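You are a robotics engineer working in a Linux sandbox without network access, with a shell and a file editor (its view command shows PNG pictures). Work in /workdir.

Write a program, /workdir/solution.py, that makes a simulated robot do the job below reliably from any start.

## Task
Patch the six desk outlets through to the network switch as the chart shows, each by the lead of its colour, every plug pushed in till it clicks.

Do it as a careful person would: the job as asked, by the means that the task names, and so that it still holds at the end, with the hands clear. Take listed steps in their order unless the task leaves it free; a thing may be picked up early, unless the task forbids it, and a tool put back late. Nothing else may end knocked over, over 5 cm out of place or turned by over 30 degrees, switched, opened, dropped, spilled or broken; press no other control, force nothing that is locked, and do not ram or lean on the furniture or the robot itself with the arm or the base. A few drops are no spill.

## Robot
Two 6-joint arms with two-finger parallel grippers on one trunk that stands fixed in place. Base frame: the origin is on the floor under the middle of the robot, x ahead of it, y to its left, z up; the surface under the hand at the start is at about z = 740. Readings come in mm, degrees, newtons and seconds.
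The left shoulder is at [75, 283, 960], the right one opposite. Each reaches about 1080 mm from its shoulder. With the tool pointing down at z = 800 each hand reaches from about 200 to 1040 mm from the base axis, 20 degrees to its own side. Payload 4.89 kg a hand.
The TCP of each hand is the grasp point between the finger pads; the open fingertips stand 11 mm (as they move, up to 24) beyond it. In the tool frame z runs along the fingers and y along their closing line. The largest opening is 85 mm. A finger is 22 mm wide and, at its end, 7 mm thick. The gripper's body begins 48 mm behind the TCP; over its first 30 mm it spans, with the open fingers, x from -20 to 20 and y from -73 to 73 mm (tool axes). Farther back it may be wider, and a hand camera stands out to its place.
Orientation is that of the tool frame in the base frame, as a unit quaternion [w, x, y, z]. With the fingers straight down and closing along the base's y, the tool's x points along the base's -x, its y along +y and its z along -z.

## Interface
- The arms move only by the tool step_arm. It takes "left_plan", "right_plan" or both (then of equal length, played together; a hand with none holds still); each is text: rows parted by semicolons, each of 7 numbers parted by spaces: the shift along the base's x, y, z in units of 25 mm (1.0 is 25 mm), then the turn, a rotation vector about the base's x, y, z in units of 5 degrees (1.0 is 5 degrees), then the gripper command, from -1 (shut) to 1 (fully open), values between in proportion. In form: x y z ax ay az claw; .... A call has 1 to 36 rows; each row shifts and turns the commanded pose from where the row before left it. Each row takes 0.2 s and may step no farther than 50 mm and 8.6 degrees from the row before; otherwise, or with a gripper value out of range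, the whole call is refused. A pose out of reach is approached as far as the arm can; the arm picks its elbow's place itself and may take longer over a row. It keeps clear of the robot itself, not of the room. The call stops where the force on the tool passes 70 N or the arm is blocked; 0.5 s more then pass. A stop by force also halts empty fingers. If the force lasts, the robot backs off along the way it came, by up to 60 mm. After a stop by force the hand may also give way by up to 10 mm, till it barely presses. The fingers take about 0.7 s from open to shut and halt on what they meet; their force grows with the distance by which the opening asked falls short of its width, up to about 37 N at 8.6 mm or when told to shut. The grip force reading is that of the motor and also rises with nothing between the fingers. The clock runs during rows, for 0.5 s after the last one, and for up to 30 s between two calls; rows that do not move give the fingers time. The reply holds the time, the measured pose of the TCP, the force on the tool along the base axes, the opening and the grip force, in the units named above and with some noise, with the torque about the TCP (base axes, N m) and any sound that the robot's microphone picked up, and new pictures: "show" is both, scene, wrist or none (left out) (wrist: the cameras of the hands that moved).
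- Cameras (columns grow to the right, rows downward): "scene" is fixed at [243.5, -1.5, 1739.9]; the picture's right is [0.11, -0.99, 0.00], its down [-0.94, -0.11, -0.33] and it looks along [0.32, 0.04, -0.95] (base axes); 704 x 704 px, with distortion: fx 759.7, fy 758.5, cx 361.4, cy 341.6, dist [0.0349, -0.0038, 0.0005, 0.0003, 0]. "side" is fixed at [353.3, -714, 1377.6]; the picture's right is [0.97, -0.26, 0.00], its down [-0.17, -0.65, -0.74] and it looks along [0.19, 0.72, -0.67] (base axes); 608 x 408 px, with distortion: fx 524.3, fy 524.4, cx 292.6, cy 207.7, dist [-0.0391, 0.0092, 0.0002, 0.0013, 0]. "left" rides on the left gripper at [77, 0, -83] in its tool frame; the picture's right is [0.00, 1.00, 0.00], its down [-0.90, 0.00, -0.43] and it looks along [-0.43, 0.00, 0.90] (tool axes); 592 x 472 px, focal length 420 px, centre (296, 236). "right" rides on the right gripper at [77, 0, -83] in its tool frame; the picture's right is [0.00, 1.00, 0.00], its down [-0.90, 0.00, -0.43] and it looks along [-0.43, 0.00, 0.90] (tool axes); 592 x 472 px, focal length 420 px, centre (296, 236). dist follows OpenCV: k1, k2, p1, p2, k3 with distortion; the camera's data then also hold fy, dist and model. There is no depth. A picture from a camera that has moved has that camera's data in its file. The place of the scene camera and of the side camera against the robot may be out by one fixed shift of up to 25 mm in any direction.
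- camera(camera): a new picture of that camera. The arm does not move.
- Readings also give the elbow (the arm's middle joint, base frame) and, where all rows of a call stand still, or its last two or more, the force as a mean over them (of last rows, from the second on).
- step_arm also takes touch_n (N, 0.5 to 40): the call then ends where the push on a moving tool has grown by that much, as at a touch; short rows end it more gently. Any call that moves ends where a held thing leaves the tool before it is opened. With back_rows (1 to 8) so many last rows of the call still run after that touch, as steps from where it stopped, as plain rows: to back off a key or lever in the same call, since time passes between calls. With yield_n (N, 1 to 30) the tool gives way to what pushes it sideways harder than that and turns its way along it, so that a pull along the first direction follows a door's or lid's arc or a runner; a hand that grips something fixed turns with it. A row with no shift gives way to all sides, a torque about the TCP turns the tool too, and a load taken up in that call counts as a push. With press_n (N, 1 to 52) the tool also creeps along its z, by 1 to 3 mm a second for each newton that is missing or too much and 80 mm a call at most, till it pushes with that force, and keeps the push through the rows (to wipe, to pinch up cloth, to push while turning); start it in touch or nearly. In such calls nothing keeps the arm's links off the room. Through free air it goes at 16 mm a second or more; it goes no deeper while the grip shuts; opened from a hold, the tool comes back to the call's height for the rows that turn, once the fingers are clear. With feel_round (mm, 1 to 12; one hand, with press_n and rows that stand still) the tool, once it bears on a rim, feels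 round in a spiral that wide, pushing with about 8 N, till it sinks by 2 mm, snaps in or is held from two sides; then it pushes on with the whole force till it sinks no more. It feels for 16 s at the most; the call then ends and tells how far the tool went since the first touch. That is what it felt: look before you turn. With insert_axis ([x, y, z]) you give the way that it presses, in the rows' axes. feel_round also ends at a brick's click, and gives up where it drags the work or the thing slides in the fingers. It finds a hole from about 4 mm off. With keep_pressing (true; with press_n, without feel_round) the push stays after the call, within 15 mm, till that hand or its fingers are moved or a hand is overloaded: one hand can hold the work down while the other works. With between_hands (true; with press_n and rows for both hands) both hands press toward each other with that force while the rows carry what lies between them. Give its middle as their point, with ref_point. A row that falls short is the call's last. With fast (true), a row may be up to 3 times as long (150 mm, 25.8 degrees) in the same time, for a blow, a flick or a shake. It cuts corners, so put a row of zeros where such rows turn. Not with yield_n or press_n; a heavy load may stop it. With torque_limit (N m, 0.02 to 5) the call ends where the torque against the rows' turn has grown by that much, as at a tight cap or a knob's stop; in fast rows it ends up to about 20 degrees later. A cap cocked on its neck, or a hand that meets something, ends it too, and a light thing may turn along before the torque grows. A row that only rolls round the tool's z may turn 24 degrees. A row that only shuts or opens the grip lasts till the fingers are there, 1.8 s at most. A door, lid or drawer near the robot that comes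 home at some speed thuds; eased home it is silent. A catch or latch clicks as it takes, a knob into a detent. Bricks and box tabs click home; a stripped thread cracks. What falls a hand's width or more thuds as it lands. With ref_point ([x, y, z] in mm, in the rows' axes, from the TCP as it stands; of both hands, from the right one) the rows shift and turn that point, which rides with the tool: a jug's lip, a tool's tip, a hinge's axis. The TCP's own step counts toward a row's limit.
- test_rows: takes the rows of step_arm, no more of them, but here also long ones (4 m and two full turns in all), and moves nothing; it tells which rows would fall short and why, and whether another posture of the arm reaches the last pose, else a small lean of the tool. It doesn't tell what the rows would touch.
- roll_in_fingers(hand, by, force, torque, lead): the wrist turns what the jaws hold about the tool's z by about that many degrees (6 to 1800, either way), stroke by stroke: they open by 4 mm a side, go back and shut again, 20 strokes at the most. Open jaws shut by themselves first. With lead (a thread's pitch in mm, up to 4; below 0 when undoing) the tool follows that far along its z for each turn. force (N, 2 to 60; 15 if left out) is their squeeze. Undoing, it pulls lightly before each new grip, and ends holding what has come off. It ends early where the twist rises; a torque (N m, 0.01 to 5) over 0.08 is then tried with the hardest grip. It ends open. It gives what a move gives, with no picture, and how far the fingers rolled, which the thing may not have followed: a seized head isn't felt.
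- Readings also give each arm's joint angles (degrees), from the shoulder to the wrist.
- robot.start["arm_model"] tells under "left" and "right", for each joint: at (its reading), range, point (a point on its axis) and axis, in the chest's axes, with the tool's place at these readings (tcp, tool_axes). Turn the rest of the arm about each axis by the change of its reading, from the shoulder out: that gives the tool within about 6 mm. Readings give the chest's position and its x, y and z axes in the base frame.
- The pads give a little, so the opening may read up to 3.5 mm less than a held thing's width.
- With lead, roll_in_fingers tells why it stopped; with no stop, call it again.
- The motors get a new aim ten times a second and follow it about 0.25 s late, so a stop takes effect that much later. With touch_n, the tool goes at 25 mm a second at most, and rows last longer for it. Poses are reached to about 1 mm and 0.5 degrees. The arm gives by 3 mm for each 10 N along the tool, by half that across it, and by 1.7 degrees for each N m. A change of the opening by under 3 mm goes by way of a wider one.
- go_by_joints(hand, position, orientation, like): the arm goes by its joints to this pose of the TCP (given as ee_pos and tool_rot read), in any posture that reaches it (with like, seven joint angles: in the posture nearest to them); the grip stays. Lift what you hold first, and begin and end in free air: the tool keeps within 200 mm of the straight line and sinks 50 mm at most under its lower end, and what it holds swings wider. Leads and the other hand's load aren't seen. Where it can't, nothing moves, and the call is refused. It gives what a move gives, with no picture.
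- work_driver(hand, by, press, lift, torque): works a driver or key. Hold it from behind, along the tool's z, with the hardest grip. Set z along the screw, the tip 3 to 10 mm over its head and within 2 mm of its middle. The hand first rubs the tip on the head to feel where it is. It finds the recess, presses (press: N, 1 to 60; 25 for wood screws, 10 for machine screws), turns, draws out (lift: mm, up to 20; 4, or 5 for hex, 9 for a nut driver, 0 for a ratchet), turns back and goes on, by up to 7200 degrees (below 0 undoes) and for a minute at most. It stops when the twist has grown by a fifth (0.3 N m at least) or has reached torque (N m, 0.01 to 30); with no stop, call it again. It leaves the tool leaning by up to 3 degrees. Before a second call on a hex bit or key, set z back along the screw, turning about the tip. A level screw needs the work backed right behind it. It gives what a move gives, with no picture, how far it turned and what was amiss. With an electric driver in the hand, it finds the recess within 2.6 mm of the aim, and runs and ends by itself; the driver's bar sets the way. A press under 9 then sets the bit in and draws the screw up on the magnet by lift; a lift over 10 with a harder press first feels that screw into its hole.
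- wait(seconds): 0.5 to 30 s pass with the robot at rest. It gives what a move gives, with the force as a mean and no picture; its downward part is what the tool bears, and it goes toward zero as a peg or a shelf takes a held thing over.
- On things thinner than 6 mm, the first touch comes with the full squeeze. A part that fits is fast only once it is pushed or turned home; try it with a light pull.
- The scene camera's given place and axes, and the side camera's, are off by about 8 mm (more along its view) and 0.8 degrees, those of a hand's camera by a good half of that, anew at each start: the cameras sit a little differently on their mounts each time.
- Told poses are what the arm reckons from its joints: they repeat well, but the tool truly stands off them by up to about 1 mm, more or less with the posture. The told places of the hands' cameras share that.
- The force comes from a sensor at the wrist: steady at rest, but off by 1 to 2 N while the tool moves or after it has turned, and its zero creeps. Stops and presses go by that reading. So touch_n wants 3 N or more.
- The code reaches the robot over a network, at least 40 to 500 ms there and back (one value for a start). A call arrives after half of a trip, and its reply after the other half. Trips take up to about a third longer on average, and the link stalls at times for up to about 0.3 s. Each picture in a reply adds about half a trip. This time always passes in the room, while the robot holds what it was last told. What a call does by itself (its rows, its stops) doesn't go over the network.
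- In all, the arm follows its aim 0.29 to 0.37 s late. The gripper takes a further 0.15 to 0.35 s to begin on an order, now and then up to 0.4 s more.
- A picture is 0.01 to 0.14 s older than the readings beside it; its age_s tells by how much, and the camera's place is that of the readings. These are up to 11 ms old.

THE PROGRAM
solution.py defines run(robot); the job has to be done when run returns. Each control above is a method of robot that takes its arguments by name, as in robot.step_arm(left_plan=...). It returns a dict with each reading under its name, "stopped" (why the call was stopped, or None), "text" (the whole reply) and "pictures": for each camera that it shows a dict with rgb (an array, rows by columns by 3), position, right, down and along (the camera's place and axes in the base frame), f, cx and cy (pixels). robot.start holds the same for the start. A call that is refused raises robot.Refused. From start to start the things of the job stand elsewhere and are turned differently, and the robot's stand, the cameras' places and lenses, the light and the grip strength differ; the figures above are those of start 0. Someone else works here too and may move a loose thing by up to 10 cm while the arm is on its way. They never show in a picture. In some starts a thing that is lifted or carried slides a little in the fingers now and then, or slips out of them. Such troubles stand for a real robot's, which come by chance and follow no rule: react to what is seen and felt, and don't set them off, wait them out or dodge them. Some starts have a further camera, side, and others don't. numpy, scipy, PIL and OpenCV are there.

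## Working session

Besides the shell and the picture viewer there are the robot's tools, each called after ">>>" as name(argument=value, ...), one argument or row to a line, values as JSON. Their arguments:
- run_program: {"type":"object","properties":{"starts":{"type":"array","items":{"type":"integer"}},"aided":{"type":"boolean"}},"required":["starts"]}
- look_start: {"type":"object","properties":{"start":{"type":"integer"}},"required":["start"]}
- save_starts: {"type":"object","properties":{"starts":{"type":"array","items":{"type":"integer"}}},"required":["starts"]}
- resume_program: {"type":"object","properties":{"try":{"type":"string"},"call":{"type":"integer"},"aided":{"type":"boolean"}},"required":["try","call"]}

Start 0 reads:
clock: 0.0
left_ee_pos: [689.8, 352.9, 1067.3]
left_tool_rot: [0.0, 0.0, 1.0, 0.0]
left_wrist_force: [0.0, 0.0, 0.0]
left_wrist_torque: [0.0, 0.0, 0.0]
left_opening: 85.1
left_finger_force: 0.0
left_joint angles: [-6.2, 17.9, 0.0, 80.1, 98.1, 90.0, -6.2]
left_elbow: [191.0, 427.0, 1364.2]
right_ee_pos: [640.5, -257.7, 1021.2]
right_tool_rot: [0.0, 0.0, 1.0, 0.0]
right_wrist_force: [0.0, 0.0, 0.0]
right_wrist_torque: [0.0, 0.0, 0.0]
right_opening: 85.1
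right_finger_force: 0.1
right_joint angles: [2.7, 15.1, 0.0, 90.8, 105.9, 90.0, 2.8]
right_elbow: [169.9, -407.9, 1370.1]
chest position: [-0.1, 0.1, 959.9]
chest axes: [[1.0, 0.0, 0.0], [0.0, 1.0, 0.0], [0.0, 0.0, 1.0]]
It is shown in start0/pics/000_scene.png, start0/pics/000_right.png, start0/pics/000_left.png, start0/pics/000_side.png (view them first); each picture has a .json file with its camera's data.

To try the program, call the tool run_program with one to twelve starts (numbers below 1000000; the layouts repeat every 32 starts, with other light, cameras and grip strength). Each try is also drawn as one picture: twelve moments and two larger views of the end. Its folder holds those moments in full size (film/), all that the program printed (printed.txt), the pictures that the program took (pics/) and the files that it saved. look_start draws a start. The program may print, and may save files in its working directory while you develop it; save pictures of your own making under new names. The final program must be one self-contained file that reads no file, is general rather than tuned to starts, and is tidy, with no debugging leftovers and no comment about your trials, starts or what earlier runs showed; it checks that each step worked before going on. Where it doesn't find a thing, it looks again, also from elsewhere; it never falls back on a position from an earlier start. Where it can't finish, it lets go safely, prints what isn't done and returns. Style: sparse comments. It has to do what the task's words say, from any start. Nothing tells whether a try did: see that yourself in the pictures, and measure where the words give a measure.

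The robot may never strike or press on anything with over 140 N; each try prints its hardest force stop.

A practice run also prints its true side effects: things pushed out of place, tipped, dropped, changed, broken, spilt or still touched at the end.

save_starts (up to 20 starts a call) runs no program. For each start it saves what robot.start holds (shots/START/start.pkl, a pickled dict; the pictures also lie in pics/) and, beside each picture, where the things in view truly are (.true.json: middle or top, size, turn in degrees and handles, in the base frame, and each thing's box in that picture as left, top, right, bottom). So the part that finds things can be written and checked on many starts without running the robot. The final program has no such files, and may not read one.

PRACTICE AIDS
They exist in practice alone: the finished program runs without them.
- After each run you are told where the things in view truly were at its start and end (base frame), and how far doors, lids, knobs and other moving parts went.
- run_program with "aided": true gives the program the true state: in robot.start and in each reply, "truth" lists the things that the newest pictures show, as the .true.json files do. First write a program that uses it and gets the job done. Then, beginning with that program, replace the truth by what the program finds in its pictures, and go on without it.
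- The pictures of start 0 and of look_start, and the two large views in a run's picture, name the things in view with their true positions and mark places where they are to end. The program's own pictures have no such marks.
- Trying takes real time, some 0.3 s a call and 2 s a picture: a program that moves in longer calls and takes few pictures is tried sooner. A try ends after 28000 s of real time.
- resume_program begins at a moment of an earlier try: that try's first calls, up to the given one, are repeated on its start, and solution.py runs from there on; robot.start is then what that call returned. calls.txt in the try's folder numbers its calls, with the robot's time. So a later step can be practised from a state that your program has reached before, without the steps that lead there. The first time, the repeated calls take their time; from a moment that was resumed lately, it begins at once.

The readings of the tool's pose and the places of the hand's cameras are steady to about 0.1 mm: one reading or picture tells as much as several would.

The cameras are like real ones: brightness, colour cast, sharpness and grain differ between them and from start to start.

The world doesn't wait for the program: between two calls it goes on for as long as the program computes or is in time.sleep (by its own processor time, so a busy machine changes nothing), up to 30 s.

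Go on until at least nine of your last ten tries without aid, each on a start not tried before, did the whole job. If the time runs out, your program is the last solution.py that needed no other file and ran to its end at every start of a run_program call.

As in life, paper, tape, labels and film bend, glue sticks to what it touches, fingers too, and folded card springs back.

```bash
cd /workdir; ls -laR . | head -50; cat start0/pics/*.json; nproc; free -g; python3 -c "import cv2, numpy, scipy; print(cv2.__version__, numpy.__version__, scipy.__version__)"
```

```text
.:
total 16
drwxr-xr-x  4 agent agent 4096 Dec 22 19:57 .
drwxr-xr-x 22 root  root  4096 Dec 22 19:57 ..
drwxr-xr-x  2 agent agent 4096 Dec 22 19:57 pics
drwxr-xr-x  3 agent agent 4096 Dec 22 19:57 start0

./pics:
total 8
drwxr-xr-x 2 agent agent 4096 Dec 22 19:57 .
drwxr-xr-x 4 agent agent 4096 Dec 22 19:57 ..

./start0:
total 12
drwxr-xr-x 3 agent agent 4096 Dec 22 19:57 .
drwxr-xr-x 4 agent agent 4096 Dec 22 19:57 ..
drwxr-xr-x 2 agent agent 4096 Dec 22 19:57 pics

./start0/pics:
total 1600
drwxr-xr-x 2 agent agent   4096 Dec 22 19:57 .
drwxr-xr-x 3 agent agent   4096 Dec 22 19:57 ..
-rw-r--r-- 1 agent agent    195 Jan  1  1970 000_left.json
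-rw-r--r-- 1 agent agent 269753 Jan  1  1970 000_left.png
-rw-r--r-- 1 agent agent    194 Jan  1  1970 000_right.json
-rw-r--r-- 1 agent agent 409526 Jan  1  1970 000_right.png
-rw-r--r-- 1 agent agent    273 Jan  1  1970 000_scene.json
-rw-r--r-- 1 agent agent 603873 Jan  1  1970 000_scene.png
-rw-r--r-- 1 agent agent    274 Jan  1  1970 000_side.json
-rw-r--r-- 1 agent agent 325922 Jan  1  1970 000_side.png
{"position": [613.0, 352.7, 1150.0], "right": [0.0013, 1.0, -0.0012], "down": [0.9024, -0.0007, 0.4308], "along": [0.4308, -0.0017, -0.9024], "f": 419.8, "cx": 296.0, "cy": 236.0, "age_s": 0.043}{"position": [563.6, -257.8, 1104.2], "right": [0.002, 1.0, 0.0003], "down": [0.9027, -0.0019, 0.4303], "along": [0.4303, -0.0006, -0.9027], "f": 419.8, "cx": 296.0, "cy": 236.0, "age_s": 0.021}{"position": [243.5, -1.5, 1739.9], "right": [0.1118, -0.9937, 0.0], "down": [-0.9396, -0.1057, -0.3256], "along": [0.3235, 0.0364, -0.9455], "f": 759.7, "cx": 361.4, "cy": 341.6, "fy": 758.5, "dist": [0.0349, -0.0038, 0.0005, 0.0003, 0], "model": "radial", "age_s": 0.034}{"position": [353.3, -714.0, 1377.6], "right": [0.9653, -0.2612, 0.0], "down": [-0.1746, -0.6452, -0.7438], "along": [0.1943, 0.718, -0.6684], "f": 524.3, "cx": 292.6, "cy": 207.7, "fy": 524.4, "dist": [-0.0391, 0.0092, 0.0002, 0.0013, 0], "model": "radial", "age_s": 0.029}2
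               total        used        free      shared  buff/cache   available
Mem:               3           0           3           0           0           3
Swap:              0           0           0
4.12.0 2.3.5 1.16.1
```

View /workdir/start0/pics/000_scene.png

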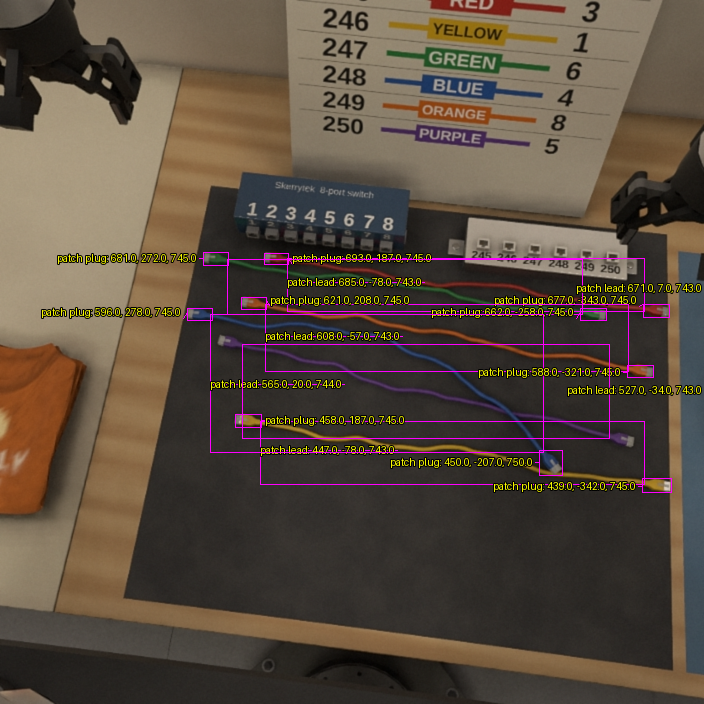

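View /workdir/start0/pics/000_right.png

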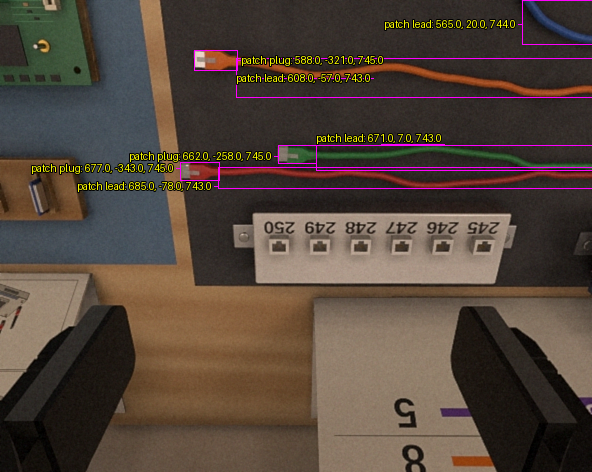

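View /workdir/start0/pics/000_left.png

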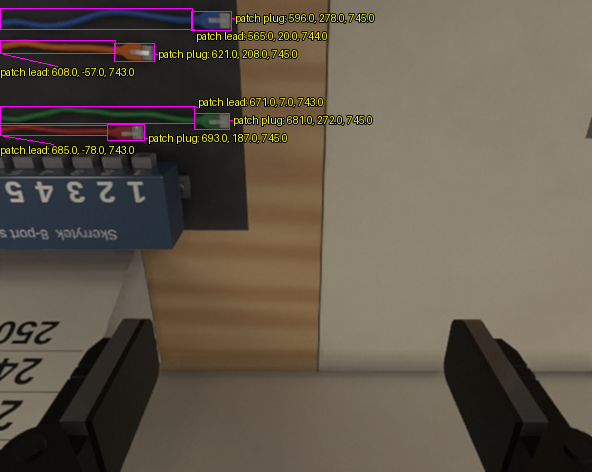

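View /workdir/start0/pics/000_side.png

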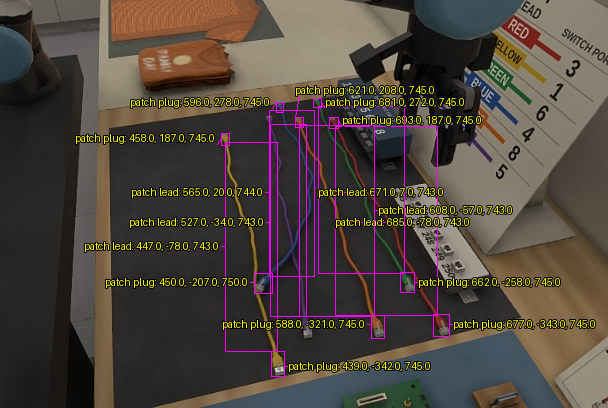

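>>> save_starts(
  starts=[0,1,2,3,4,5,6,7,8,9,10,11,12,13,14,15,16,17,18,19],
)

```text
shots/0: start.pkl, pics/000_scene.true.json, pics/000_right.true.json, pics/000_left.true.json, pics/000_side.true.json
shots/1: start.pkl, pics/000_scene.true.json, pics/000_right.true.json, pics/000_left.true.json, pics/000_side.true.json
shots/2: start.pkl, pics/000_scene.true.json, pics/000_right.true.json, pics/000_left.true.json, pics/000_side.true.json
shots/3: start.pkl, pics/000_scene.true.json, pics/000_right.true.json, pics/000_left.true.json, pics/000_side.true.json
shots/4: start.pkl, pics/000_scene.true.json, pics/000_right.true.json, pics/000_left.true.json, pics/000_side.true.json
shots/5: start.pkl, pics/000_scene.true.json, pics/000_right.true.json, pics/000_left.true.json, pics/000_side.true.json
shots/6: start.pkl, pics/000_scene.true.json, pics/000_right.true.json, pics/000_left.true.json, pics/000_side.true.json
shots/7: start.pkl, pics/000_scene.true.json, pics/000_right.true.json, pics/000_left.true.json, pics/000_side.true.json
shots/8: start.pkl, pics/000_scene.true.json, pics/000_right.true.json, pics/000_left.true.json, pics/000_side.true.json
shots/9: start.pkl, pics/000_scene.true.json, pics/000_right.true.json, pics/000_left.true.json, pics/000_side.true.json
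shots/10: start.pkl, pics/000_scene.true.json, pics/000_right.true.json, pics/000_left.true.json, pics/000_side.true.json
shots/11: start.pkl, pics/000_scene.true.json, pics/000_right.true.json, pics/000_left.true.json, pics/000_side.true.json
shots/12: start.pkl, pics/000_scene.true.json, pics/000_right.true.json, pics/000_left.true.json, pics/000_side.true.json
shots/13: start.pkl, pics/000_scene.true.json, pics/000_right.true.json, pics/000_left.true.json, pics/000_side.true.json
shots/14: start.pkl, pics/000_scene.true.json, pics/000_right.true.json, pics/000_left.true.json, pics/000_side.true.json
shots/15: start.pkl, pics/000_scene.true.json, pics/000_right.true.json, pics/000_left.true.json, pics/000_side.true.json
shots/16: start.pkl, pics/000_scene.true.json, pics/000_right.true.json, pics/000_left.true.json, pics/000_side.true.json
shots/17: start.pkl, pics/000_scene.true.json, pics/000_right.true.json, pics/000_left.true.json, pics/000_side.true.json
shots/18: start.pkl, pics/000_scene.true.json, pics/000_right.true.json, pics/000_left.true.json, pics/000_side.true.json
shots/19: start.pkl, pics/000_scene.true.json, pics/000_right.true.json, pics/000_left.true.json, pics/000_side.true.json
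```

```bash
cd /workdir; ls -R shots/0 shots/1; for f in shots/0/pics/*.true.json; do echo $f; cat $f; echo; done; python3 -c "
import pickle
d=pickle.load(open('shots/0/start.pkl','rb'))
for k,v in d.items():
    if k=='pictures':
        for c,p in v.items(): print(c,{a:(b if a!='rgb' else b.shape) for a,b in p.items()})
    else: print(k,v)
"
```

```text
shots/0:
pics
start.pkl

shots/0/pics:
000_left.json
000_left.png
000_left.true.json
000_right.json
000_right.png
000_right.true.json
000_scene.json
000_scene.png
000_scene.true.json
000_side.json
000_side.png
000_side.true.json

shots/1:
pics
start.pkl

shots/1/pics:
000_left.json
000_left.png
000_left.true.json
000_right.json
000_right.png
000_right.true.json
000_scene.json
000_scene.png
000_scene.true.json
000_side.json
000_side.png
000_side.true.json
shots/0/pics/000_left.true.json
{"time_s": 0.0, "things": [{"name": "patch lead", "centre": [685.0, -78.0, 743.0], "corners": [[692.0, 171.0, 745.0], [678.0, -327.0, 745.0], [678.0, -327.0, 745.0], [692.0, 171.0, 745.0]], "top_z": 745.0, "box": [0, 125, 107, 135]}, {"name": "patch plug", "centre": [693.0, 187.0, 745.0], "size": [14.0, 11.0, 30.0], "yaw": 178.0, "tilt": 90, "foot_top_z": [740.0, 751.0], "box": [107, 124, 144, 140]}, {"name": "patch plug", "centre": [677.0, -343.0, 745.0], "size": [14.0, 11.0, 30.0], "yaw": -2.0, "tilt": 90, "foot_top_z": [740.0, 751.0]}, {"name": "patch lead", "centre": [447.0, -78.0, 743.0], "corners": [[439.0, -326.0, 745.0], [439.0, -326.0, 745.0], [457.0, 171.0, 745.0], [457.0, 171.0, 745.0]], "top_z": 745.0}, {"name": "patch plug", "centre": [458.0, 187.0, 745.0], "size": [14.0, 11.0, 30.0], "yaw": 178.0, "tilt": 90, "foot_top_z": [740.0, 751.0]}, {"name": "patch plug", "centre": [439.0, -342.0, 745.0], "size": [14.0, 11.0, 30.0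], "yaw": -2.0, "tilt": 90, "foot_top_z": [740.0, 751.0]}, {"name": "patch lead", "centre": [671.0, 7.0, 743.0], "corners": [[663.0, -242.0, 745.0], [663.0, -242.0, 745.0], [681.0, 256.0, 745.0], [681.0, 256.0, 745.0]], "top_z": 745.0, "box": [0, 106, 194, 123]}, {"name": "patch plug", "centre": [681.0, 272.0, 745.0], "size": [14.0, 11.0, 30.0], "yaw": 178.0, "tilt": 90, "foot_top_z": [740.0, 751.0], "box": [194, 113, 229, 129]}, {"name": "patch plug", "centre": [662.0, -258.0, 745.0], "size": [14.0, 11.0, 30.0], "yaw": -2.0, "tilt": 90, "foot_top_z": [740.0, 751.0]}, {"name": "patch lead", "centre": [565.0, 20.0, 744.0], "corners": [[462.0, -196.0, 750.0], [462.0, -196.0, 750.0], [596.0, 262.0, 745.0], [596.0, 262.0, 745.0]], "top_z": 750.0, "box": [0, 8, 192, 29]}, {"name": "patch plug", "centre": [596.0, 278.0, 745.0], "size": [14.0, 11.0, 30.0], "yaw": 179.0, "tilt": 90, "foot_top_z": [740.0, 751.0], "box": [191, 11, 231, 30]}, {"name": "patch plug", "centre": [450.0, -207.0, 750.0], "size": [14.0, 11.0, 30.0], "yaw": -47.0, "tilt": 89, "foot_top_z": [744.0, 756.0]}, {"name": "patch lead", "centre": [608.0, -57.0, 743.0], "corners": [[589.0, -305.0, 745.0], [589.0, -305.0, 745.0], [620.0, 192.0, 745.0], [620.0, 192.0, 745.0]], "top_z": 745.0, "box": [0, 40, 115, 53]}, {"name": "patch plug", "centre": [621.0, 208.0, 745.0], "size": [14.0, 11.0, 30.0], "yaw": 176.0, "tilt": 90, "foot_top_z": [740.0, 751.0], "box": [114, 43, 154, 61]}, {"name": "patch plug", "centre": [588.0, -321.0, 745.0], "size": [14.0, 11.0, 30.0], "yaw": -4.0, "tilt": 90, "foot_top_z": [740.0, 751.0]}, {"name": "patch lead", "centre": [527.0, -34.0, 743.0], "corners": [[494.0, -281.0, 745.0], [494.0, -281.0, 745.0], [559.0, 213.0, 745.0], [559.0, 213.0, 745.0]], "top_z": 745.0}]}
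shots/0/pics/000_right.true.json
{"time_s": 0.0, "things": [{"name": "patch lead", "centre": [685.0, -78.0, 743.0], "corners": [[692.0, 171.0, 745.0], [678.0, -327.0, 745.0], [678.0, -327.0, 745.0], [692.0, 171.0, 745.0]], "top_z": 745.0, "box": [218, 167, 592, 188]}, {"name": "patch plug", "centre": [693.0, 187.0, 745.0], "size": [14.0, 11.0, 30.0], "yaw": 178.0, "tilt": 90, "foot_top_z": [740.0, 751.0]}, {"name": "patch plug", "centre": [677.0, -343.0, 745.0], "size": [14.0, 11.0, 30.0], "yaw": -2.0, "tilt": 90, "foot_top_z": [740.0, 751.0], "box": [180, 162, 219, 180]}, {"name": "patch lead", "centre": [447.0, -78.0, 743.0], "corners": [[439.0, -326.0, 745.0], [439.0, -326.0, 745.0], [457.0, 171.0, 745.0], [457.0, 171.0, 745.0]], "top_z": 745.0}, {"name": "patch plug", "centre": [458.0, 187.0, 745.0], "size": [14.0, 11.0, 30.0], "yaw": 178.0, "tilt": 90, "foot_top_z": [740.0, 751.0]}, {"name": "patch plug", "centre": [439.0, -342.0, 745.0], "size": [14.0, 11.0, 30.0], "yaw": -2.0, "tilt": 90, "foot_top_z": [740.0, 751.0]}, {"name": "patch lead", "centre": [671.0, 7.0, 743.0], "corners": [[663.0, -242.0, 745.0], [663.0, -242.0, 745.0], [681.0, 256.0, 745.0], [681.0, 256.0, 745.0]], "top_z": 745.0, "box": [316, 145, 592, 170]}, {"name": "patch plug", "centre": [681.0, 272.0, 745.0], "size": [14.0, 11.0, 30.0], "yaw": 178.0, "tilt": 90, "foot_top_z": [740.0, 751.0]}, {"name": "patch plug", "centre": [662.0, -258.0, 745.0], "size": [14.0, 11.0, 30.0], "yaw": -2.0, "tilt": 90, "foot_top_z": [740.0, 751.0], "box": [278, 145, 316, 163]}, {"name": "patch lead", "centre": [565.0, 20.0, 744.0], "corners": [[462.0, -196.0, 750.0], [462.0, -196.0, 750.0], [596.0, 262.0, 745.0], [596.0, 262.0, 745.0]], "top_z": 750.0, "box": [522, 0, 592, 44]}, {"name": "patch plug", "centre": [596.0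, 278.0, 745.0], "size": [14.0, 11.0, 30.0], "yaw": 179.0, "tilt": 90, "foot_top_z": [740.0, 751.0]}, {"name": "patch plug", "centre": [450.0, -207.0, 750.0], "size": [14.0, 11.0, 30.0], "yaw": -47.0, "tilt": 89, "foot_top_z": [744.0, 756.0]}, {"name": "patch lead", "centre": [608.0, -57.0, 743.0], "corners": [[589.0, -305.0, 745.0], [589.0, -305.0, 745.0], [620.0, 192.0, 745.0], [620.0, 192.0, 745.0]], "top_z": 745.0, "box": [236, 58, 592, 97]}, {"name": "patch plug", "centre": [621.0, 208.0, 745.0], "size": [14.0, 11.0, 30.0], "yaw": 176.0, "tilt": 90, "foot_top_z": [740.0, 751.0]}, {"name": "patch plug", "centre": [588.0, -321.0, 745.0], "size": [14.0, 11.0, 30.0], "yaw": -4.0, "tilt": 90, "foot_top_z": [740.0, 751.0], "box": [194, 50, 237, 70]}, {"name": "patch lead", "centre": [527.0, -34.0, 743.0], "corners": [[494.0, -281.0, 745.0], [494.0, -281.0, 745.0], [559.0, 213.0, 745.0], [559.0, 213.0, 745.0]], "top_z": 745.0}]}
shots/0/pics/000_scene.true.json
{"time_s": 0.0, "things": [{"name": "patch lead", "centre": [685.0, -78.0, 743.0], "corners": [[692.0, 171.0, 745.0], [678.0, -327.0, 745.0], [678.0, -327.0, 745.0], [692.0, 171.0, 745.0]], "top_z": 745.0, "box": [287, 258, 644, 311]}, {"name": "patch plug", "centre": [693.0, 187.0, 745.0], "size": [14.0, 11.0, 30.0], "yaw": 178.0, "tilt": 90, "foot_top_z": [740.0, 751.0], "box": [264, 253, 288, 264]}, {"name": "patch plug", "centre": [677.0, -343.0, 745.0], "size": [14.0, 11.0, 30.0], "yaw": -2.0, "tilt": 90, "foot_top_z": [740.0, 751.0], "box": [643, 304, 669, 317]}, {"name": "patch lead", "centre": [447.0, -78.0, 743.0], "corners": [[439.0, -326.0, 745.0], [439.0, -326.0, 745.0], [457.0, 171.0, 745.0], [457.0, 171.0, 745.0]], "top_z": 745.0, "box": [260, 421, 644, 484]}, {"name": "patch plug", "centre": [458.0, 187.0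, 745.0], "size": [14.0, 11.0, 30.0], "yaw": 178.0, "tilt": 90, "foot_top_z": [740.0, 751.0], "box": [235, 414, 261, 427]}, {"name": "patch plug", "centre": [439.0, -342.0, 745.0], "size": [14.0, 11.0, 30.0], "yaw": -2.0, "tilt": 90, "foot_top_z": [740.0, 751.0], "box": [642, 478, 671, 492]}, {"name": "patch lead", "centre": [671.0, 7.0, 743.0], "corners": [[663.0, -242.0, 745.0], [663.0, -242.0, 745.0], [681.0, 256.0, 745.0], [681.0, 256.0, 745.0]], "top_z": 745.0, "box": [227, 259, 582, 314]}, {"name": "patch plug", "centre": [681.0, 272.0, 745.0], "size": [14.0, 11.0, 30.0], "yaw": 178.0, "tilt": 90, "foot_top_z": [740.0, 751.0], "box": [203, 252, 228, 265]}, {"name": "patch plug", "centre": [662.0, -258.0, 745.0], "size": [14.0, 11.0, 30.0], "yaw": -2.0, "tilt": 90, "foot_top_z": [740.0, 751.0], "box": [580, 308, 606, 320]}, {"name": "patch lead", "centre": [565.0, 20.0, 744.0], "corners": [[462.0, -196.0, 750.0], [462.0, -196.0, 750.0], [596.0, 262.0, 745.0], [596.0, 262.0, 745.0]], "top_z": 750.0, "box": [210, 314, 543, 452]}, {"name": "patch plug", "centre": [596.0, 278.0, 745.0], "size": [14.0, 11.0, 30.0], "yaw": 179.0, "tilt": 90, "foot_top_z": [740.0, 751.0], "box": [187, 308, 212, 320]}, {"name": "patch plug", "centre": [450.0, -207.0, 750.0], "size": [14.0, 11.0, 30.0], "yaw": -47.0, "tilt": 89, "foot_top_z": [744.0, 756.0], "box": [539, 450, 562, 475]}, {"name": "patch lead", "centre": [608.0, -57.0, 743.0], "corners": [[589.0, -305.0, 745.0], [589.0, -305.0, 745.0], [620.0, 192.0, 745.0], [620.0, 192.0, 745.0]], "top_z": 745.0, "box": [265, 304, 628, 371]}, {"name": "patch plug", "centre": [621.0, 208.0, 745.0], "size": [14.0, 11.0, 30.0], "yaw": 176.0, "tilt": 90, "foot_top_z": [740.0, 751.0], "box": [241, 297, 266, 309]}, {"name": "patch plug", "centre":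 [588.0, -321.0, 745.0], "size": [14.0, 11.0, 30.0], "yaw": -4.0, "tilt": 90, "foot_top_z": [740.0, 751.0], "box": [627, 365, 653, 377]}, {"name": "patch lead", "centre": [527.0, -34.0, 743.0], "corners": [[494.0, -281.0, 745.0], [494.0, -281.0, 745.0], [559.0, 213.0, 745.0], [559.0, 213.0, 745.0]], "top_z": 745.0, "box": [242, 344, 609, 438]}]}
shots/0/pics/000_side.true.json
{"time_s": 0.0, "things": [{"name": "patch lead", "centre": [685.0, -78.0, 743.0], "corners": [[692.0, 171.0, 745.0], [678.0, -327.0, 745.0], [678.0, -327.0, 745.0], [692.0, 171.0, 745.0]], "top_z": 745.0, "box": [335, 126, 437, 315]}, {"name": "patch plug", "centre": [693.0, 187.0, 745.0], "size": [14.0, 11.0, 30.0], "yaw": 178.0, "tilt": 90, "foot_top_z": [740.0, 751.0], "box": [329, 117, 338, 128]}, {"name": "patch plug", "centre": [677.0, -343.0, 745.0], "size": [14.0, 11.0, 30.0], "yaw": -2.0, "tilt": 90, "foot_top_z": [740.0, 751.0], "box": [433, 314, 449, 336]}, {"name": "patch lead", "centre": [447.0, -78.0, 743.0], "corners": [[439.0, -326.0, 745.0], [439.0, -326.0, 745.0], [457.0, 171.0, 745.0], [457.0, 171.0, 745.0]], "top_z": 745.0, "box": [225, 142, 277, 351]}, {"name": "patch plug", "centre": [458.0, 187.0, 745.0], "size": [14.0, 11.0, 30.0], "yaw": 178.0, "tilt": 90, "foot_top_z": [740.0, 751.0], "box": [221, 133, 229, 145]}, {"name": "patch plug", "centre": [439.0, -342.0, 745.0], "size": [14.0, 11.0, 30.0], "yaw": -2.0, "tilt": 90, "foot_top_z": [740.0, 751.0], "box": [271, 351, 284, 376]}, {"name": "patch lead", "centre": [671.0, 7.0, 743.0], "corners": [[663.0, -242.0, 745.0], [663.0, -242.0, 745.0], [681.0, 256.0, 745.0], [681.0, 256.0, 745.0]], "top_z": 745.0, "box": [318, 106, 404, 273]}, {"name": "patch plug", "centre": [681.0, 272.0, 745.0], "size": [14.0, 11.0, 30.0], "yaw":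 178.0, "tilt": 90, "foot_top_z": [740.0, 751.0], "box": [313, 98, 321, 107]}, {"name": "patch plug", "centre": [662.0, -258.0, 745.0], "size": [14.0, 11.0, 30.0], "yaw": -2.0, "tilt": 90, "foot_top_z": [740.0, 751.0], "box": [400, 272, 414, 292]}, {"name": "patch lead", "centre": [565.0, 20.0, 744.0], "corners": [[462.0, -196.0, 750.0], [462.0, -196.0, 750.0], [596.0, 262.0, 745.0], [596.0, 262.0, 745.0]], "top_z": 750.0, "box": [269, 110, 314, 276]}, {"name": "patch plug", "centre": [596.0, 278.0, 745.0], "size": [14.0, 11.0, 30.0], "yaw": 179.0, "tilt": 90, "foot_top_z": [740.0, 751.0], "box": [276, 102, 283, 112]}, {"name": "patch plug", "centre": [450.0, -207.0, 750.0], "size": [14.0, 11.0, 30.0], "yaw": -47.0, "tilt": 89, "foot_top_z": [744.0, 756.0], "box": [254, 273, 272, 293]}, {"name": "patch lead", "centre": [608.0, -57.0, 743.0], "corners": [[589.0, -305.0, 745.0], [589.0, -305.0, 745.0], [620.0, 192.0, 745.0], [620.0, 192.0, 745.0]], "top_z": 745.0, "box": [299, 125, 374, 316]}, {"name": "patch plug", "centre": [621.0, 208.0, 745.0], "size": [14.0, 11.0, 30.0], "yaw": 176.0, "tilt": 90, "foot_top_z": [740.0, 751.0], "box": [295, 117, 303, 127]}, {"name": "patch plug", "centre": [588.0, -321.0, 745.0], "size": [14.0, 11.0, 30.0], "yaw": -4.0, "tilt": 90, "foot_top_z": [740.0, 751.0], "box": [371, 315, 384, 338]}, {"name": "patch lead", "centre": [527.0, -34.0, 743.0], "corners": [[494.0, -281.0, 745.0], [494.0, -281.0, 745.0], [559.0, 213.0, 745.0], [559.0, 213.0, 745.0]], "top_z": 745.0, "box": [270, 124, 306, 316]}]}
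stopped None
text clock: 0.0
left_ee_pos: [689.8, 352.9, 1067.3]
left_tool_rot: [0.0, 0.0, 1.0, 0.0]
left_wrist_force: [0.0, 0.0, 0.0]
left_wrist_torque: [0.0, 0.0, 0.0]
left_opening: 85.1
left_finger_force: 0.0
left_joint angles: [-6.2, 17.9, 0.0, 80.1, 98.1, 90.0, -6.2]
left_elbow: [191.0, 427.0, 1364.2]
right_ee_pos: [640.5, -257.7, 1021.2]
right_tool_rot: [0.0, 0.0, 1.0, 0.0]
right_wrist_force: [0.0, 0.0, 0.0]
right_wrist_torque: [0.0, 0.0, 0.0]
right_opening: 85.1
right_finger_force: 0.1
right_joint angles: [2.7, 15.1, 0.0, 90.8, 105.9, 90.0, 2.8]
right_elbow: [169.9, -407.9, 1370.1]
chest position: [-0.1, 0.1, 959.9]
chest axes: [[1.0, 0.0, 0.0], [0.0, 1.0, 0.0], [0.0, 0.0, 1.0]]
clock 0.0
left_ee_pos [689.8, 352.9, 1067.3]
left_tool_rot [0.0, 0.0, 1.0, 0.0]
left_wrist_force [0.0, 0.0, 0.0]
left_wrist_torque [0.0, 0.0, 0.0]
left_opening 85.1
left_finger_force 0.0
left_joint angles [-6.2, 17.9, 0.0, 80.1, 98.1, 90.0, -6.2]
left_elbow [191.0, 427.0, 1364.2]
right_ee_pos [640.5, -257.7, 1021.2]
right_tool_rot [0.0, 0.0, 1.0, 0.0]
right_wrist_force [0.0, 0.0, 0.0]
right_wrist_torque [0.0, 0.0, 0.0]
right_opening 85.1
right_finger_force 0.1
right_joint angles [2.7, 15.1, 0.0, 90.8, 105.9, 90.0, 2.8]
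right_elbow [169.9, -407.9, 1370.1]
chest position [-0.1, 0.1, 959.9]
chest axes [[1.0, 0.0, 0.0], [0.0, 1.0, 0.0], [0.0, 0.0, 1.0]]
scene {'position': array([ 2.4350e+02, -1.5000e+00,  1.7399e+03]), 'right': array([ 0.1118, -0.9937,  0.    ]), 'down': array([-0.9396, -0.1057, -0.3256]), 'along': array([ 0.3235,  0.0364, -0.9455]), 'f': 759.7, 'cx': 361.4, 'cy': 341.6, 'fy': 758.5, 'dist': array([ 0.0349, -0.0038,  0.0005,  0.0003,  0.    ]), 'model': 'radial', 'age_s': 0.034, 'rgb': (704, 704, 3)}
right {'position': array([ 563.6, -257.8, 1104.2]), 'right': array([2.e-03, 1.e+00, 3.e-04]), 'down': array([ 0.9027, -0.0019,  0.4303]), 'along': array([ 4.303e-01, -6.000e-04, -9.027e-01]), 'f': 419.8, 'cx': 296.0, 'cy': 236.0, 'age_s': 0.021, 'rgb': (472, 592, 3)}
left {'position': array([ 613. ,  352.7, 1150. ]), 'right': array([ 0.0013,  1.    , -0.0012]), 'down': array([ 9.024e-01, -7.000e-04,  4.308e-01]), 'along': array([ 0.4308, -0.0017, -0.9024]), 'f': 419.8, 'cx': 296.0, 'cy': 236.0, 'age_s': 0.043, 'rgb': (472, 592, 3)}
side {'position': array([ 353.3, -714. , 1377.6]), 'right': array([ 0.9653, -0.2612,  0.    ]), 'down': array([-0.1746, -0.6452, -0.7438]), 'along': array([ 0.1943,  0.718 , -0.6684]), 'f': 524.3, 'cx': 292.6, 'cy': 207.7, 'fy': 524.4, 'dist': array([-0.0391,  0.0092,  0.0002,  0.0013,  0.    ]), 'model': 'radial', 'age_s': 0.029, 'rgb': (408, 608, 3)}
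arm_model {'left': {'at': [-6.16, 17.93, 0.0, 80.13, 98.08, 89.96, -6.16], 'range': [[-170.0, 170.0], [-95.0, 112.0], [0.0, 0.0], [2.0, 164.0], [-66.0, 273.0], [-170.0, 170.0], [-175.0, 175.0]], 'point': [[60.0, 420.0, 0.0], [74.8, 282.8, 0.0], [74.8, 282.8, 0.0], [190.9, 427.1, 404.3], [576.8, 468.7, 349.4], [590.4, 342.5, 349.4], [689.8, 353.1, 249.4]], 'axis': [[0.0, 0.0, -1.0], [-0.1073, 0.9942, 0.0], [0.0, 0.0, 0.0], [-0.1073, 0.9942, 0.0], [0.1073, -0.9942, 0.0], [0.9942, 0.1073, 0.0003], [-0.0003, 0.0007, 1.0]], 'slides': [False, False, False, False, False, False, False], 'tcp': [689.9, 353.0, 107.4], 'tool_axes': [[-1.0, 0.0, -0.0003], [0.0, 1.0, -0.0007], [0.0003, -0.0007, -1.0]]}, 'right': {'at': [2.75, 15.09, 0.0, 90.79, 105.86, 89.96, 2.79], 'range': [[-170.0, 170.0], [-95.0, 112.0], [0.0, 0.0], [2.0, 164.0], [-66.0, 273.0], [-170.0, 170.0], [-175.0, 175.0]], 'point': [[60.0, -420.0, 0.0], [53.4, -282.2, 0.0], [53.4, -282.2, 0.0], [170.2, -407.7, 410.3], [546.8, -389.6, 303.1], [540.7, -262.8, 303.1], [640.6, -257.9, 203.0]], 'axis': [[0.0, 0.0, 1.0], [-0.0479, 0.9989, 0.0], [0.0, 0.0, 0.0], [-0.0479, 0.9989, 0.0], [0.0479, -0.9989, 0.0], [-0.9989, -0.0479, 0.0003], [-0.0004, 0.0006, -1.0]], 'slides': [False, False, False, False, False, False, False], 'tcp': [640.5, -257.8, 61.0], 'tool_axes': [[-1.0, 0.0008, 0.0004], [0.0008, 1.0, 0.0006], [-0.0004, 0.0006, -1.0]]}}
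```

>>> save_starts(
  starts=[20,21,22,23,24,25,26,27,28,29,30,31,32,33,34,35,36,37,38,39],
)

```text
shots/20: start.pkl, pics/000_scene.true.json, pics/000_right.true.json, pics/000_left.true.json, pics/000_side.true.json
shots/21: start.pkl, pics/000_scene.true.json, pics/000_right.true.json, pics/000_left.true.json, pics/000_side.true.json
shots/22: start.pkl, pics/000_scene.true.json, pics/000_right.true.json, pics/000_left.true.json, pics/000_side.true.json
shots/23: start.pkl, pics/000_scene.true.json, pics/000_right.true.json, pics/000_left.true.json, pics/000_side.true.json
shots/24: start.pkl, pics/000_scene.true.json, pics/000_right.true.json, pics/000_left.true.json, pics/000_side.true.json
shots/25: start.pkl, pics/000_scene.true.json, pics/000_right.true.json, pics/000_left.true.json, pics/000_side.true.json
shots/26: start.pkl, pics/000_scene.true.json, pics/000_right.true.json, pics/000_left.true.json, pics/000_side.true.json
shots/27: start.pkl, pics/000_scene.true.json, pics/000_right.true.json, pics/000_left.true.json, pics/000_side.true.json
shots/28: start.pkl, pics/000_scene.true.json, pics/000_right.true.json, pics/000_left.true.json, pics/000_side.true.json
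shots/29: start.pkl, pics/000_scene.true.json, pics/000_right.true.json, pics/000_left.true.json, pics/000_side.true.json
shots/30: start.pkl, pics/000_scene.true.json, pics/000_right.true.json, pics/000_left.true.json, pics/000_side.true.json
shots/31: start.pkl, pics/000_scene.true.json, pics/000_right.true.json, pics/000_left.true.json, pics/000_side.true.json
shots/32: start.pkl, pics/000_scene.true.json, pics/000_right.true.json, pics/000_left.true.json, pics/000_side.true.json
shots/33: start.pkl, pics/000_scene.true.json, pics/000_right.true.json, pics/000_left.true.json, pics/000_side.true.json
shots/34: start.pkl, pics/000_scene.true.json, pics/000_right.true.json, pics/000_left.true.json, pics/000_side.true.json
shots/35: start.pkl, pics/000_scene.true.json, pics/000_right.true.json, pics/000_left.true.json, pics/000_side.true.json
shots/36: start.pkl, pics/000_scene.true.json, pics/000_right.true.json, pics/000_left.true.json, pics/000_side.true.json
shots/37: start.pkl, pics/000_scene.true.json, pics/000_right.true.json, pics/000_left.true.json, pics/000_side.true.json
shots/38: start.pkl, pics/000_scene.true.json, pics/000_right.true.json, pics/000_left.true.json, pics/000_side.true.json
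shots/39: start.pkl, pics/000_scene.true.json, pics/000_right.true.json, pics/000_left.true.json, pics/000_side.true.json
```

```bash
cd /workdir; mkdir -p tmp; cat > mont.py <<'E'
import pickle,sys,cv2,numpy as np
def mont(ims,cols,size=None):
    if size: ims=[cv2.resize(i,size,interpolation=cv2.INTER_AREA) for i in ims]
    h=max(i.shape[0] for i in ims); w=max(i.shape[1] for i in ims)
    rows=(len(ims)+cols-1)//cols
    o=np.zeros((rows*h,cols*w,3),np.uint8)
    for k,i in enumerate(ims):
        o[(k//cols)*h:(k//cols)*h+i.shape[0],(k%cols)*w:(k%cols)*w+i.shape[1]]=i
    return o
E
python3 -c "
from mont import *
for g in range(2):
    ims=[]
    for s in range(g*9,g*9+9):
        d=pickle.load(open(f'shots/{s}/start.pkl','rb'))
        im=d['pictures']['scene']['rgb'][:,:,::-1].copy()
        cv2.putText(im,str(s),(10,690),0,1.2,(255,255,255),2)
        ims.append(im)
        print(s,{k:v['rgb'].shape for k,v in d['pictures'].items()},d['left_ee_pos'],d['right_ee_pos'],d['chest position'],d['pictures']['scene']['position'],d['pictures']['scene']['f'],d['pictures']['left']['f'])
    cv2.imwrite(f'tmp/m{g}.png',mont(ims,3,(640,640)))
"
```

```text
0 {'scene': (704, 704, 3), 'right': (472, 592, 3), 'left': (472, 592, 3), 'side': (408, 608, 3)} [689.8, 352.9, 1067.3] [640.5, -257.7, 1021.2] [-0.1, 0.1, 959.9] [ 2.4350e+02 -1.5000e+00  1.7399e+03] 759.7 419.8
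1 {'scene': (704, 704, 3), 'right': (472, 592, 3), 'left': (472, 592, 3), 'side': (408, 608, 3)} [543.0, 137.9, 1089.9] [663.3, -396.2, 1012.4] [-0.1, -0.0, 960.0] [ 438.3 -172.3 1706.8] 696.4 419.8
2 {'scene': (704, 704, 3), 'right': (472, 592, 3), 'left': (472, 592, 3), 'side': (408, 608, 3)} [545.0, 133.1, 1081.4] [599.0, -254.8, 1036.7] [0.0, -0.0, 960.0] [ 406.5  -44.3 1765.7] 599.9 419.8
3 {'scene': (704, 704, 3), 'right': (472, 592, 3), 'left': (472, 592, 3), 'side': (408, 608, 3)} [549.5, 111.5, 1078.3] [655.7, -308.9, 1037.8] [0.0, 0.0, 959.9] [ 310.7 -158.2 1735.3] 648.4 419.8
4 {'scene': (704, 704, 3), 'right': (472, 592, 3), 'left': (472, 592, 3), 'side': (408, 608, 3)} [593.7, 166.8, 1073.5] [562.7, -315.3, 1012.2] [0.1, 0.0, 960.1] [ 223.4   71.1 1712.4] 610.5 419.8
5 {'scene': (704, 704, 3), 'right': (472, 592, 3), 'left': (472, 592, 3), 'side': (408, 608, 3)} [629.6, 177.0, 1077.9] [679.0, -374.5, 990.0] [0.0, -0.1, 960.1] [ 504.3  -49.4 1775.6] 650.8 419.8
6 {'scene': (704, 704, 3), 'right': (472, 592, 3), 'left': (472, 592, 3), 'side': (408, 608, 3)} [536.6, 162.1, 1081.9] [617.1, -214.0, 1022.0] [-0.0, 0.2, 959.9] [ 668.2  233.5 2081.7] 899.8 419.8
7 {'scene': (704, 704, 3), 'right': (472, 592, 3), 'left': (472, 592, 3), 'side': (408, 608, 3)} [675.7, 251.6, 1039.1] [528.6, -185.8, 1044.0] [0.1, 0.1, 960.2] [ 354.4  207.3 1707.9] 590.9 419.8
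8 {'scene': (704, 704, 3), 'right': (472, 592, 3), 'left': (472, 592, 3), 'side': (408, 608, 3)} [525.7, 194.8, 1063.3] [637.6, -236.7, 1034.2] [0.2, -0.0, 960.2] [ 375.4  -33.5 1759.2] 679.8 419.8
9 {'scene': (704, 704, 3), 'right': (472, 592, 3), 'left': (472, 592, 3), 'side': (408, 608, 3)} [534.8, 168.4, 1078.7] [672.6, -295.9, 1030.8] [-0.1, 0.0, 959.9] [ 260.9   30.4 1746.6] 602.6 419.8
10 {'scene': (704, 704, 3), 'right': (472, 592, 3), 'left': (472, 592, 3), 'side': (408, 608, 3)} [614.7, 238.4, 1047.4] [649.4, -227.8, 1024.0] [0.2, 0.2, 960.0] [ 493.7 -843.8 1084.8] 789.5 419.8
11 {'scene': (704, 704, 3), 'right': (472, 592, 3), 'left': (472, 592, 3), 'side': (408, 608, 3)} [622.0, 315.3, 1034.4] [609.2, -282.6, 1005.4] [-0.1, 0.0, 960.1] [ 319.7  -22.3 1714.9] 746.3 419.8
12 {'scene': (704, 704, 3), 'right': (472, 592, 3), 'left': (472, 592, 3), 'side': (408, 608, 3)} [616.0, 325.3, 1058.0] [575.7, -162.8, 1058.1] [-0.0, 0.2, 960.0] [ 401.3 -783.7 1080. ] 801.4 419.8
13 {'scene': (704, 704, 3), 'right': (472, 592, 3), 'left': (472, 592, 3), 'side': (408, 608, 3)} [706.0, 306.3, 987.9] [648.6, -208.7, 1032.3] [0.3, 0.0, 960.0] [ 355.4  132.8 1691.8] 630.1 419.8
14 {'scene': (704, 704, 3), 'right': (472, 592, 3), 'left': (472, 592, 3), 'side': (408, 608, 3)} [582.9, 182.2, 1074.2] [688.6, -289.7, 1005.8] [-0.1, -0.0, 960.0] [  57.8    3.2 2030. ] 959.6 419.8
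15 {'scene': (704, 704, 3), 'right': (472, 592, 3), 'left': (472, 592, 3), 'side': (408, 608, 3)} [673.2, 431.7, 1050.2] [623.9, -173.5, 1037.0] [-0.1, -0.0, 959.9] [ 384.2 -600.2 1418.2] 879.6 419.8
16 {'scene': (704, 704, 3), 'right': (472, 592, 3), 'left': (472, 592, 3), 'side': (408, 608, 3)} [545.5, 129.0, 1025.0] [564.9, -305.1, 1033.6] [0.0, -0.0, 960.0] [ 450.   -55.3 1753.8] 612.3 419.8
17 {'scene': (704, 704, 3), 'right': (472, 592, 3), 'left': (472, 592, 3), 'side': (408, 608, 3)} [574.2, 166.1, 1089.8] [565.6, -209.4, 1034.3] [-0.1, 0.1, 959.9] [ 404.2   33.3 1738. ] 599.6 419.8
```

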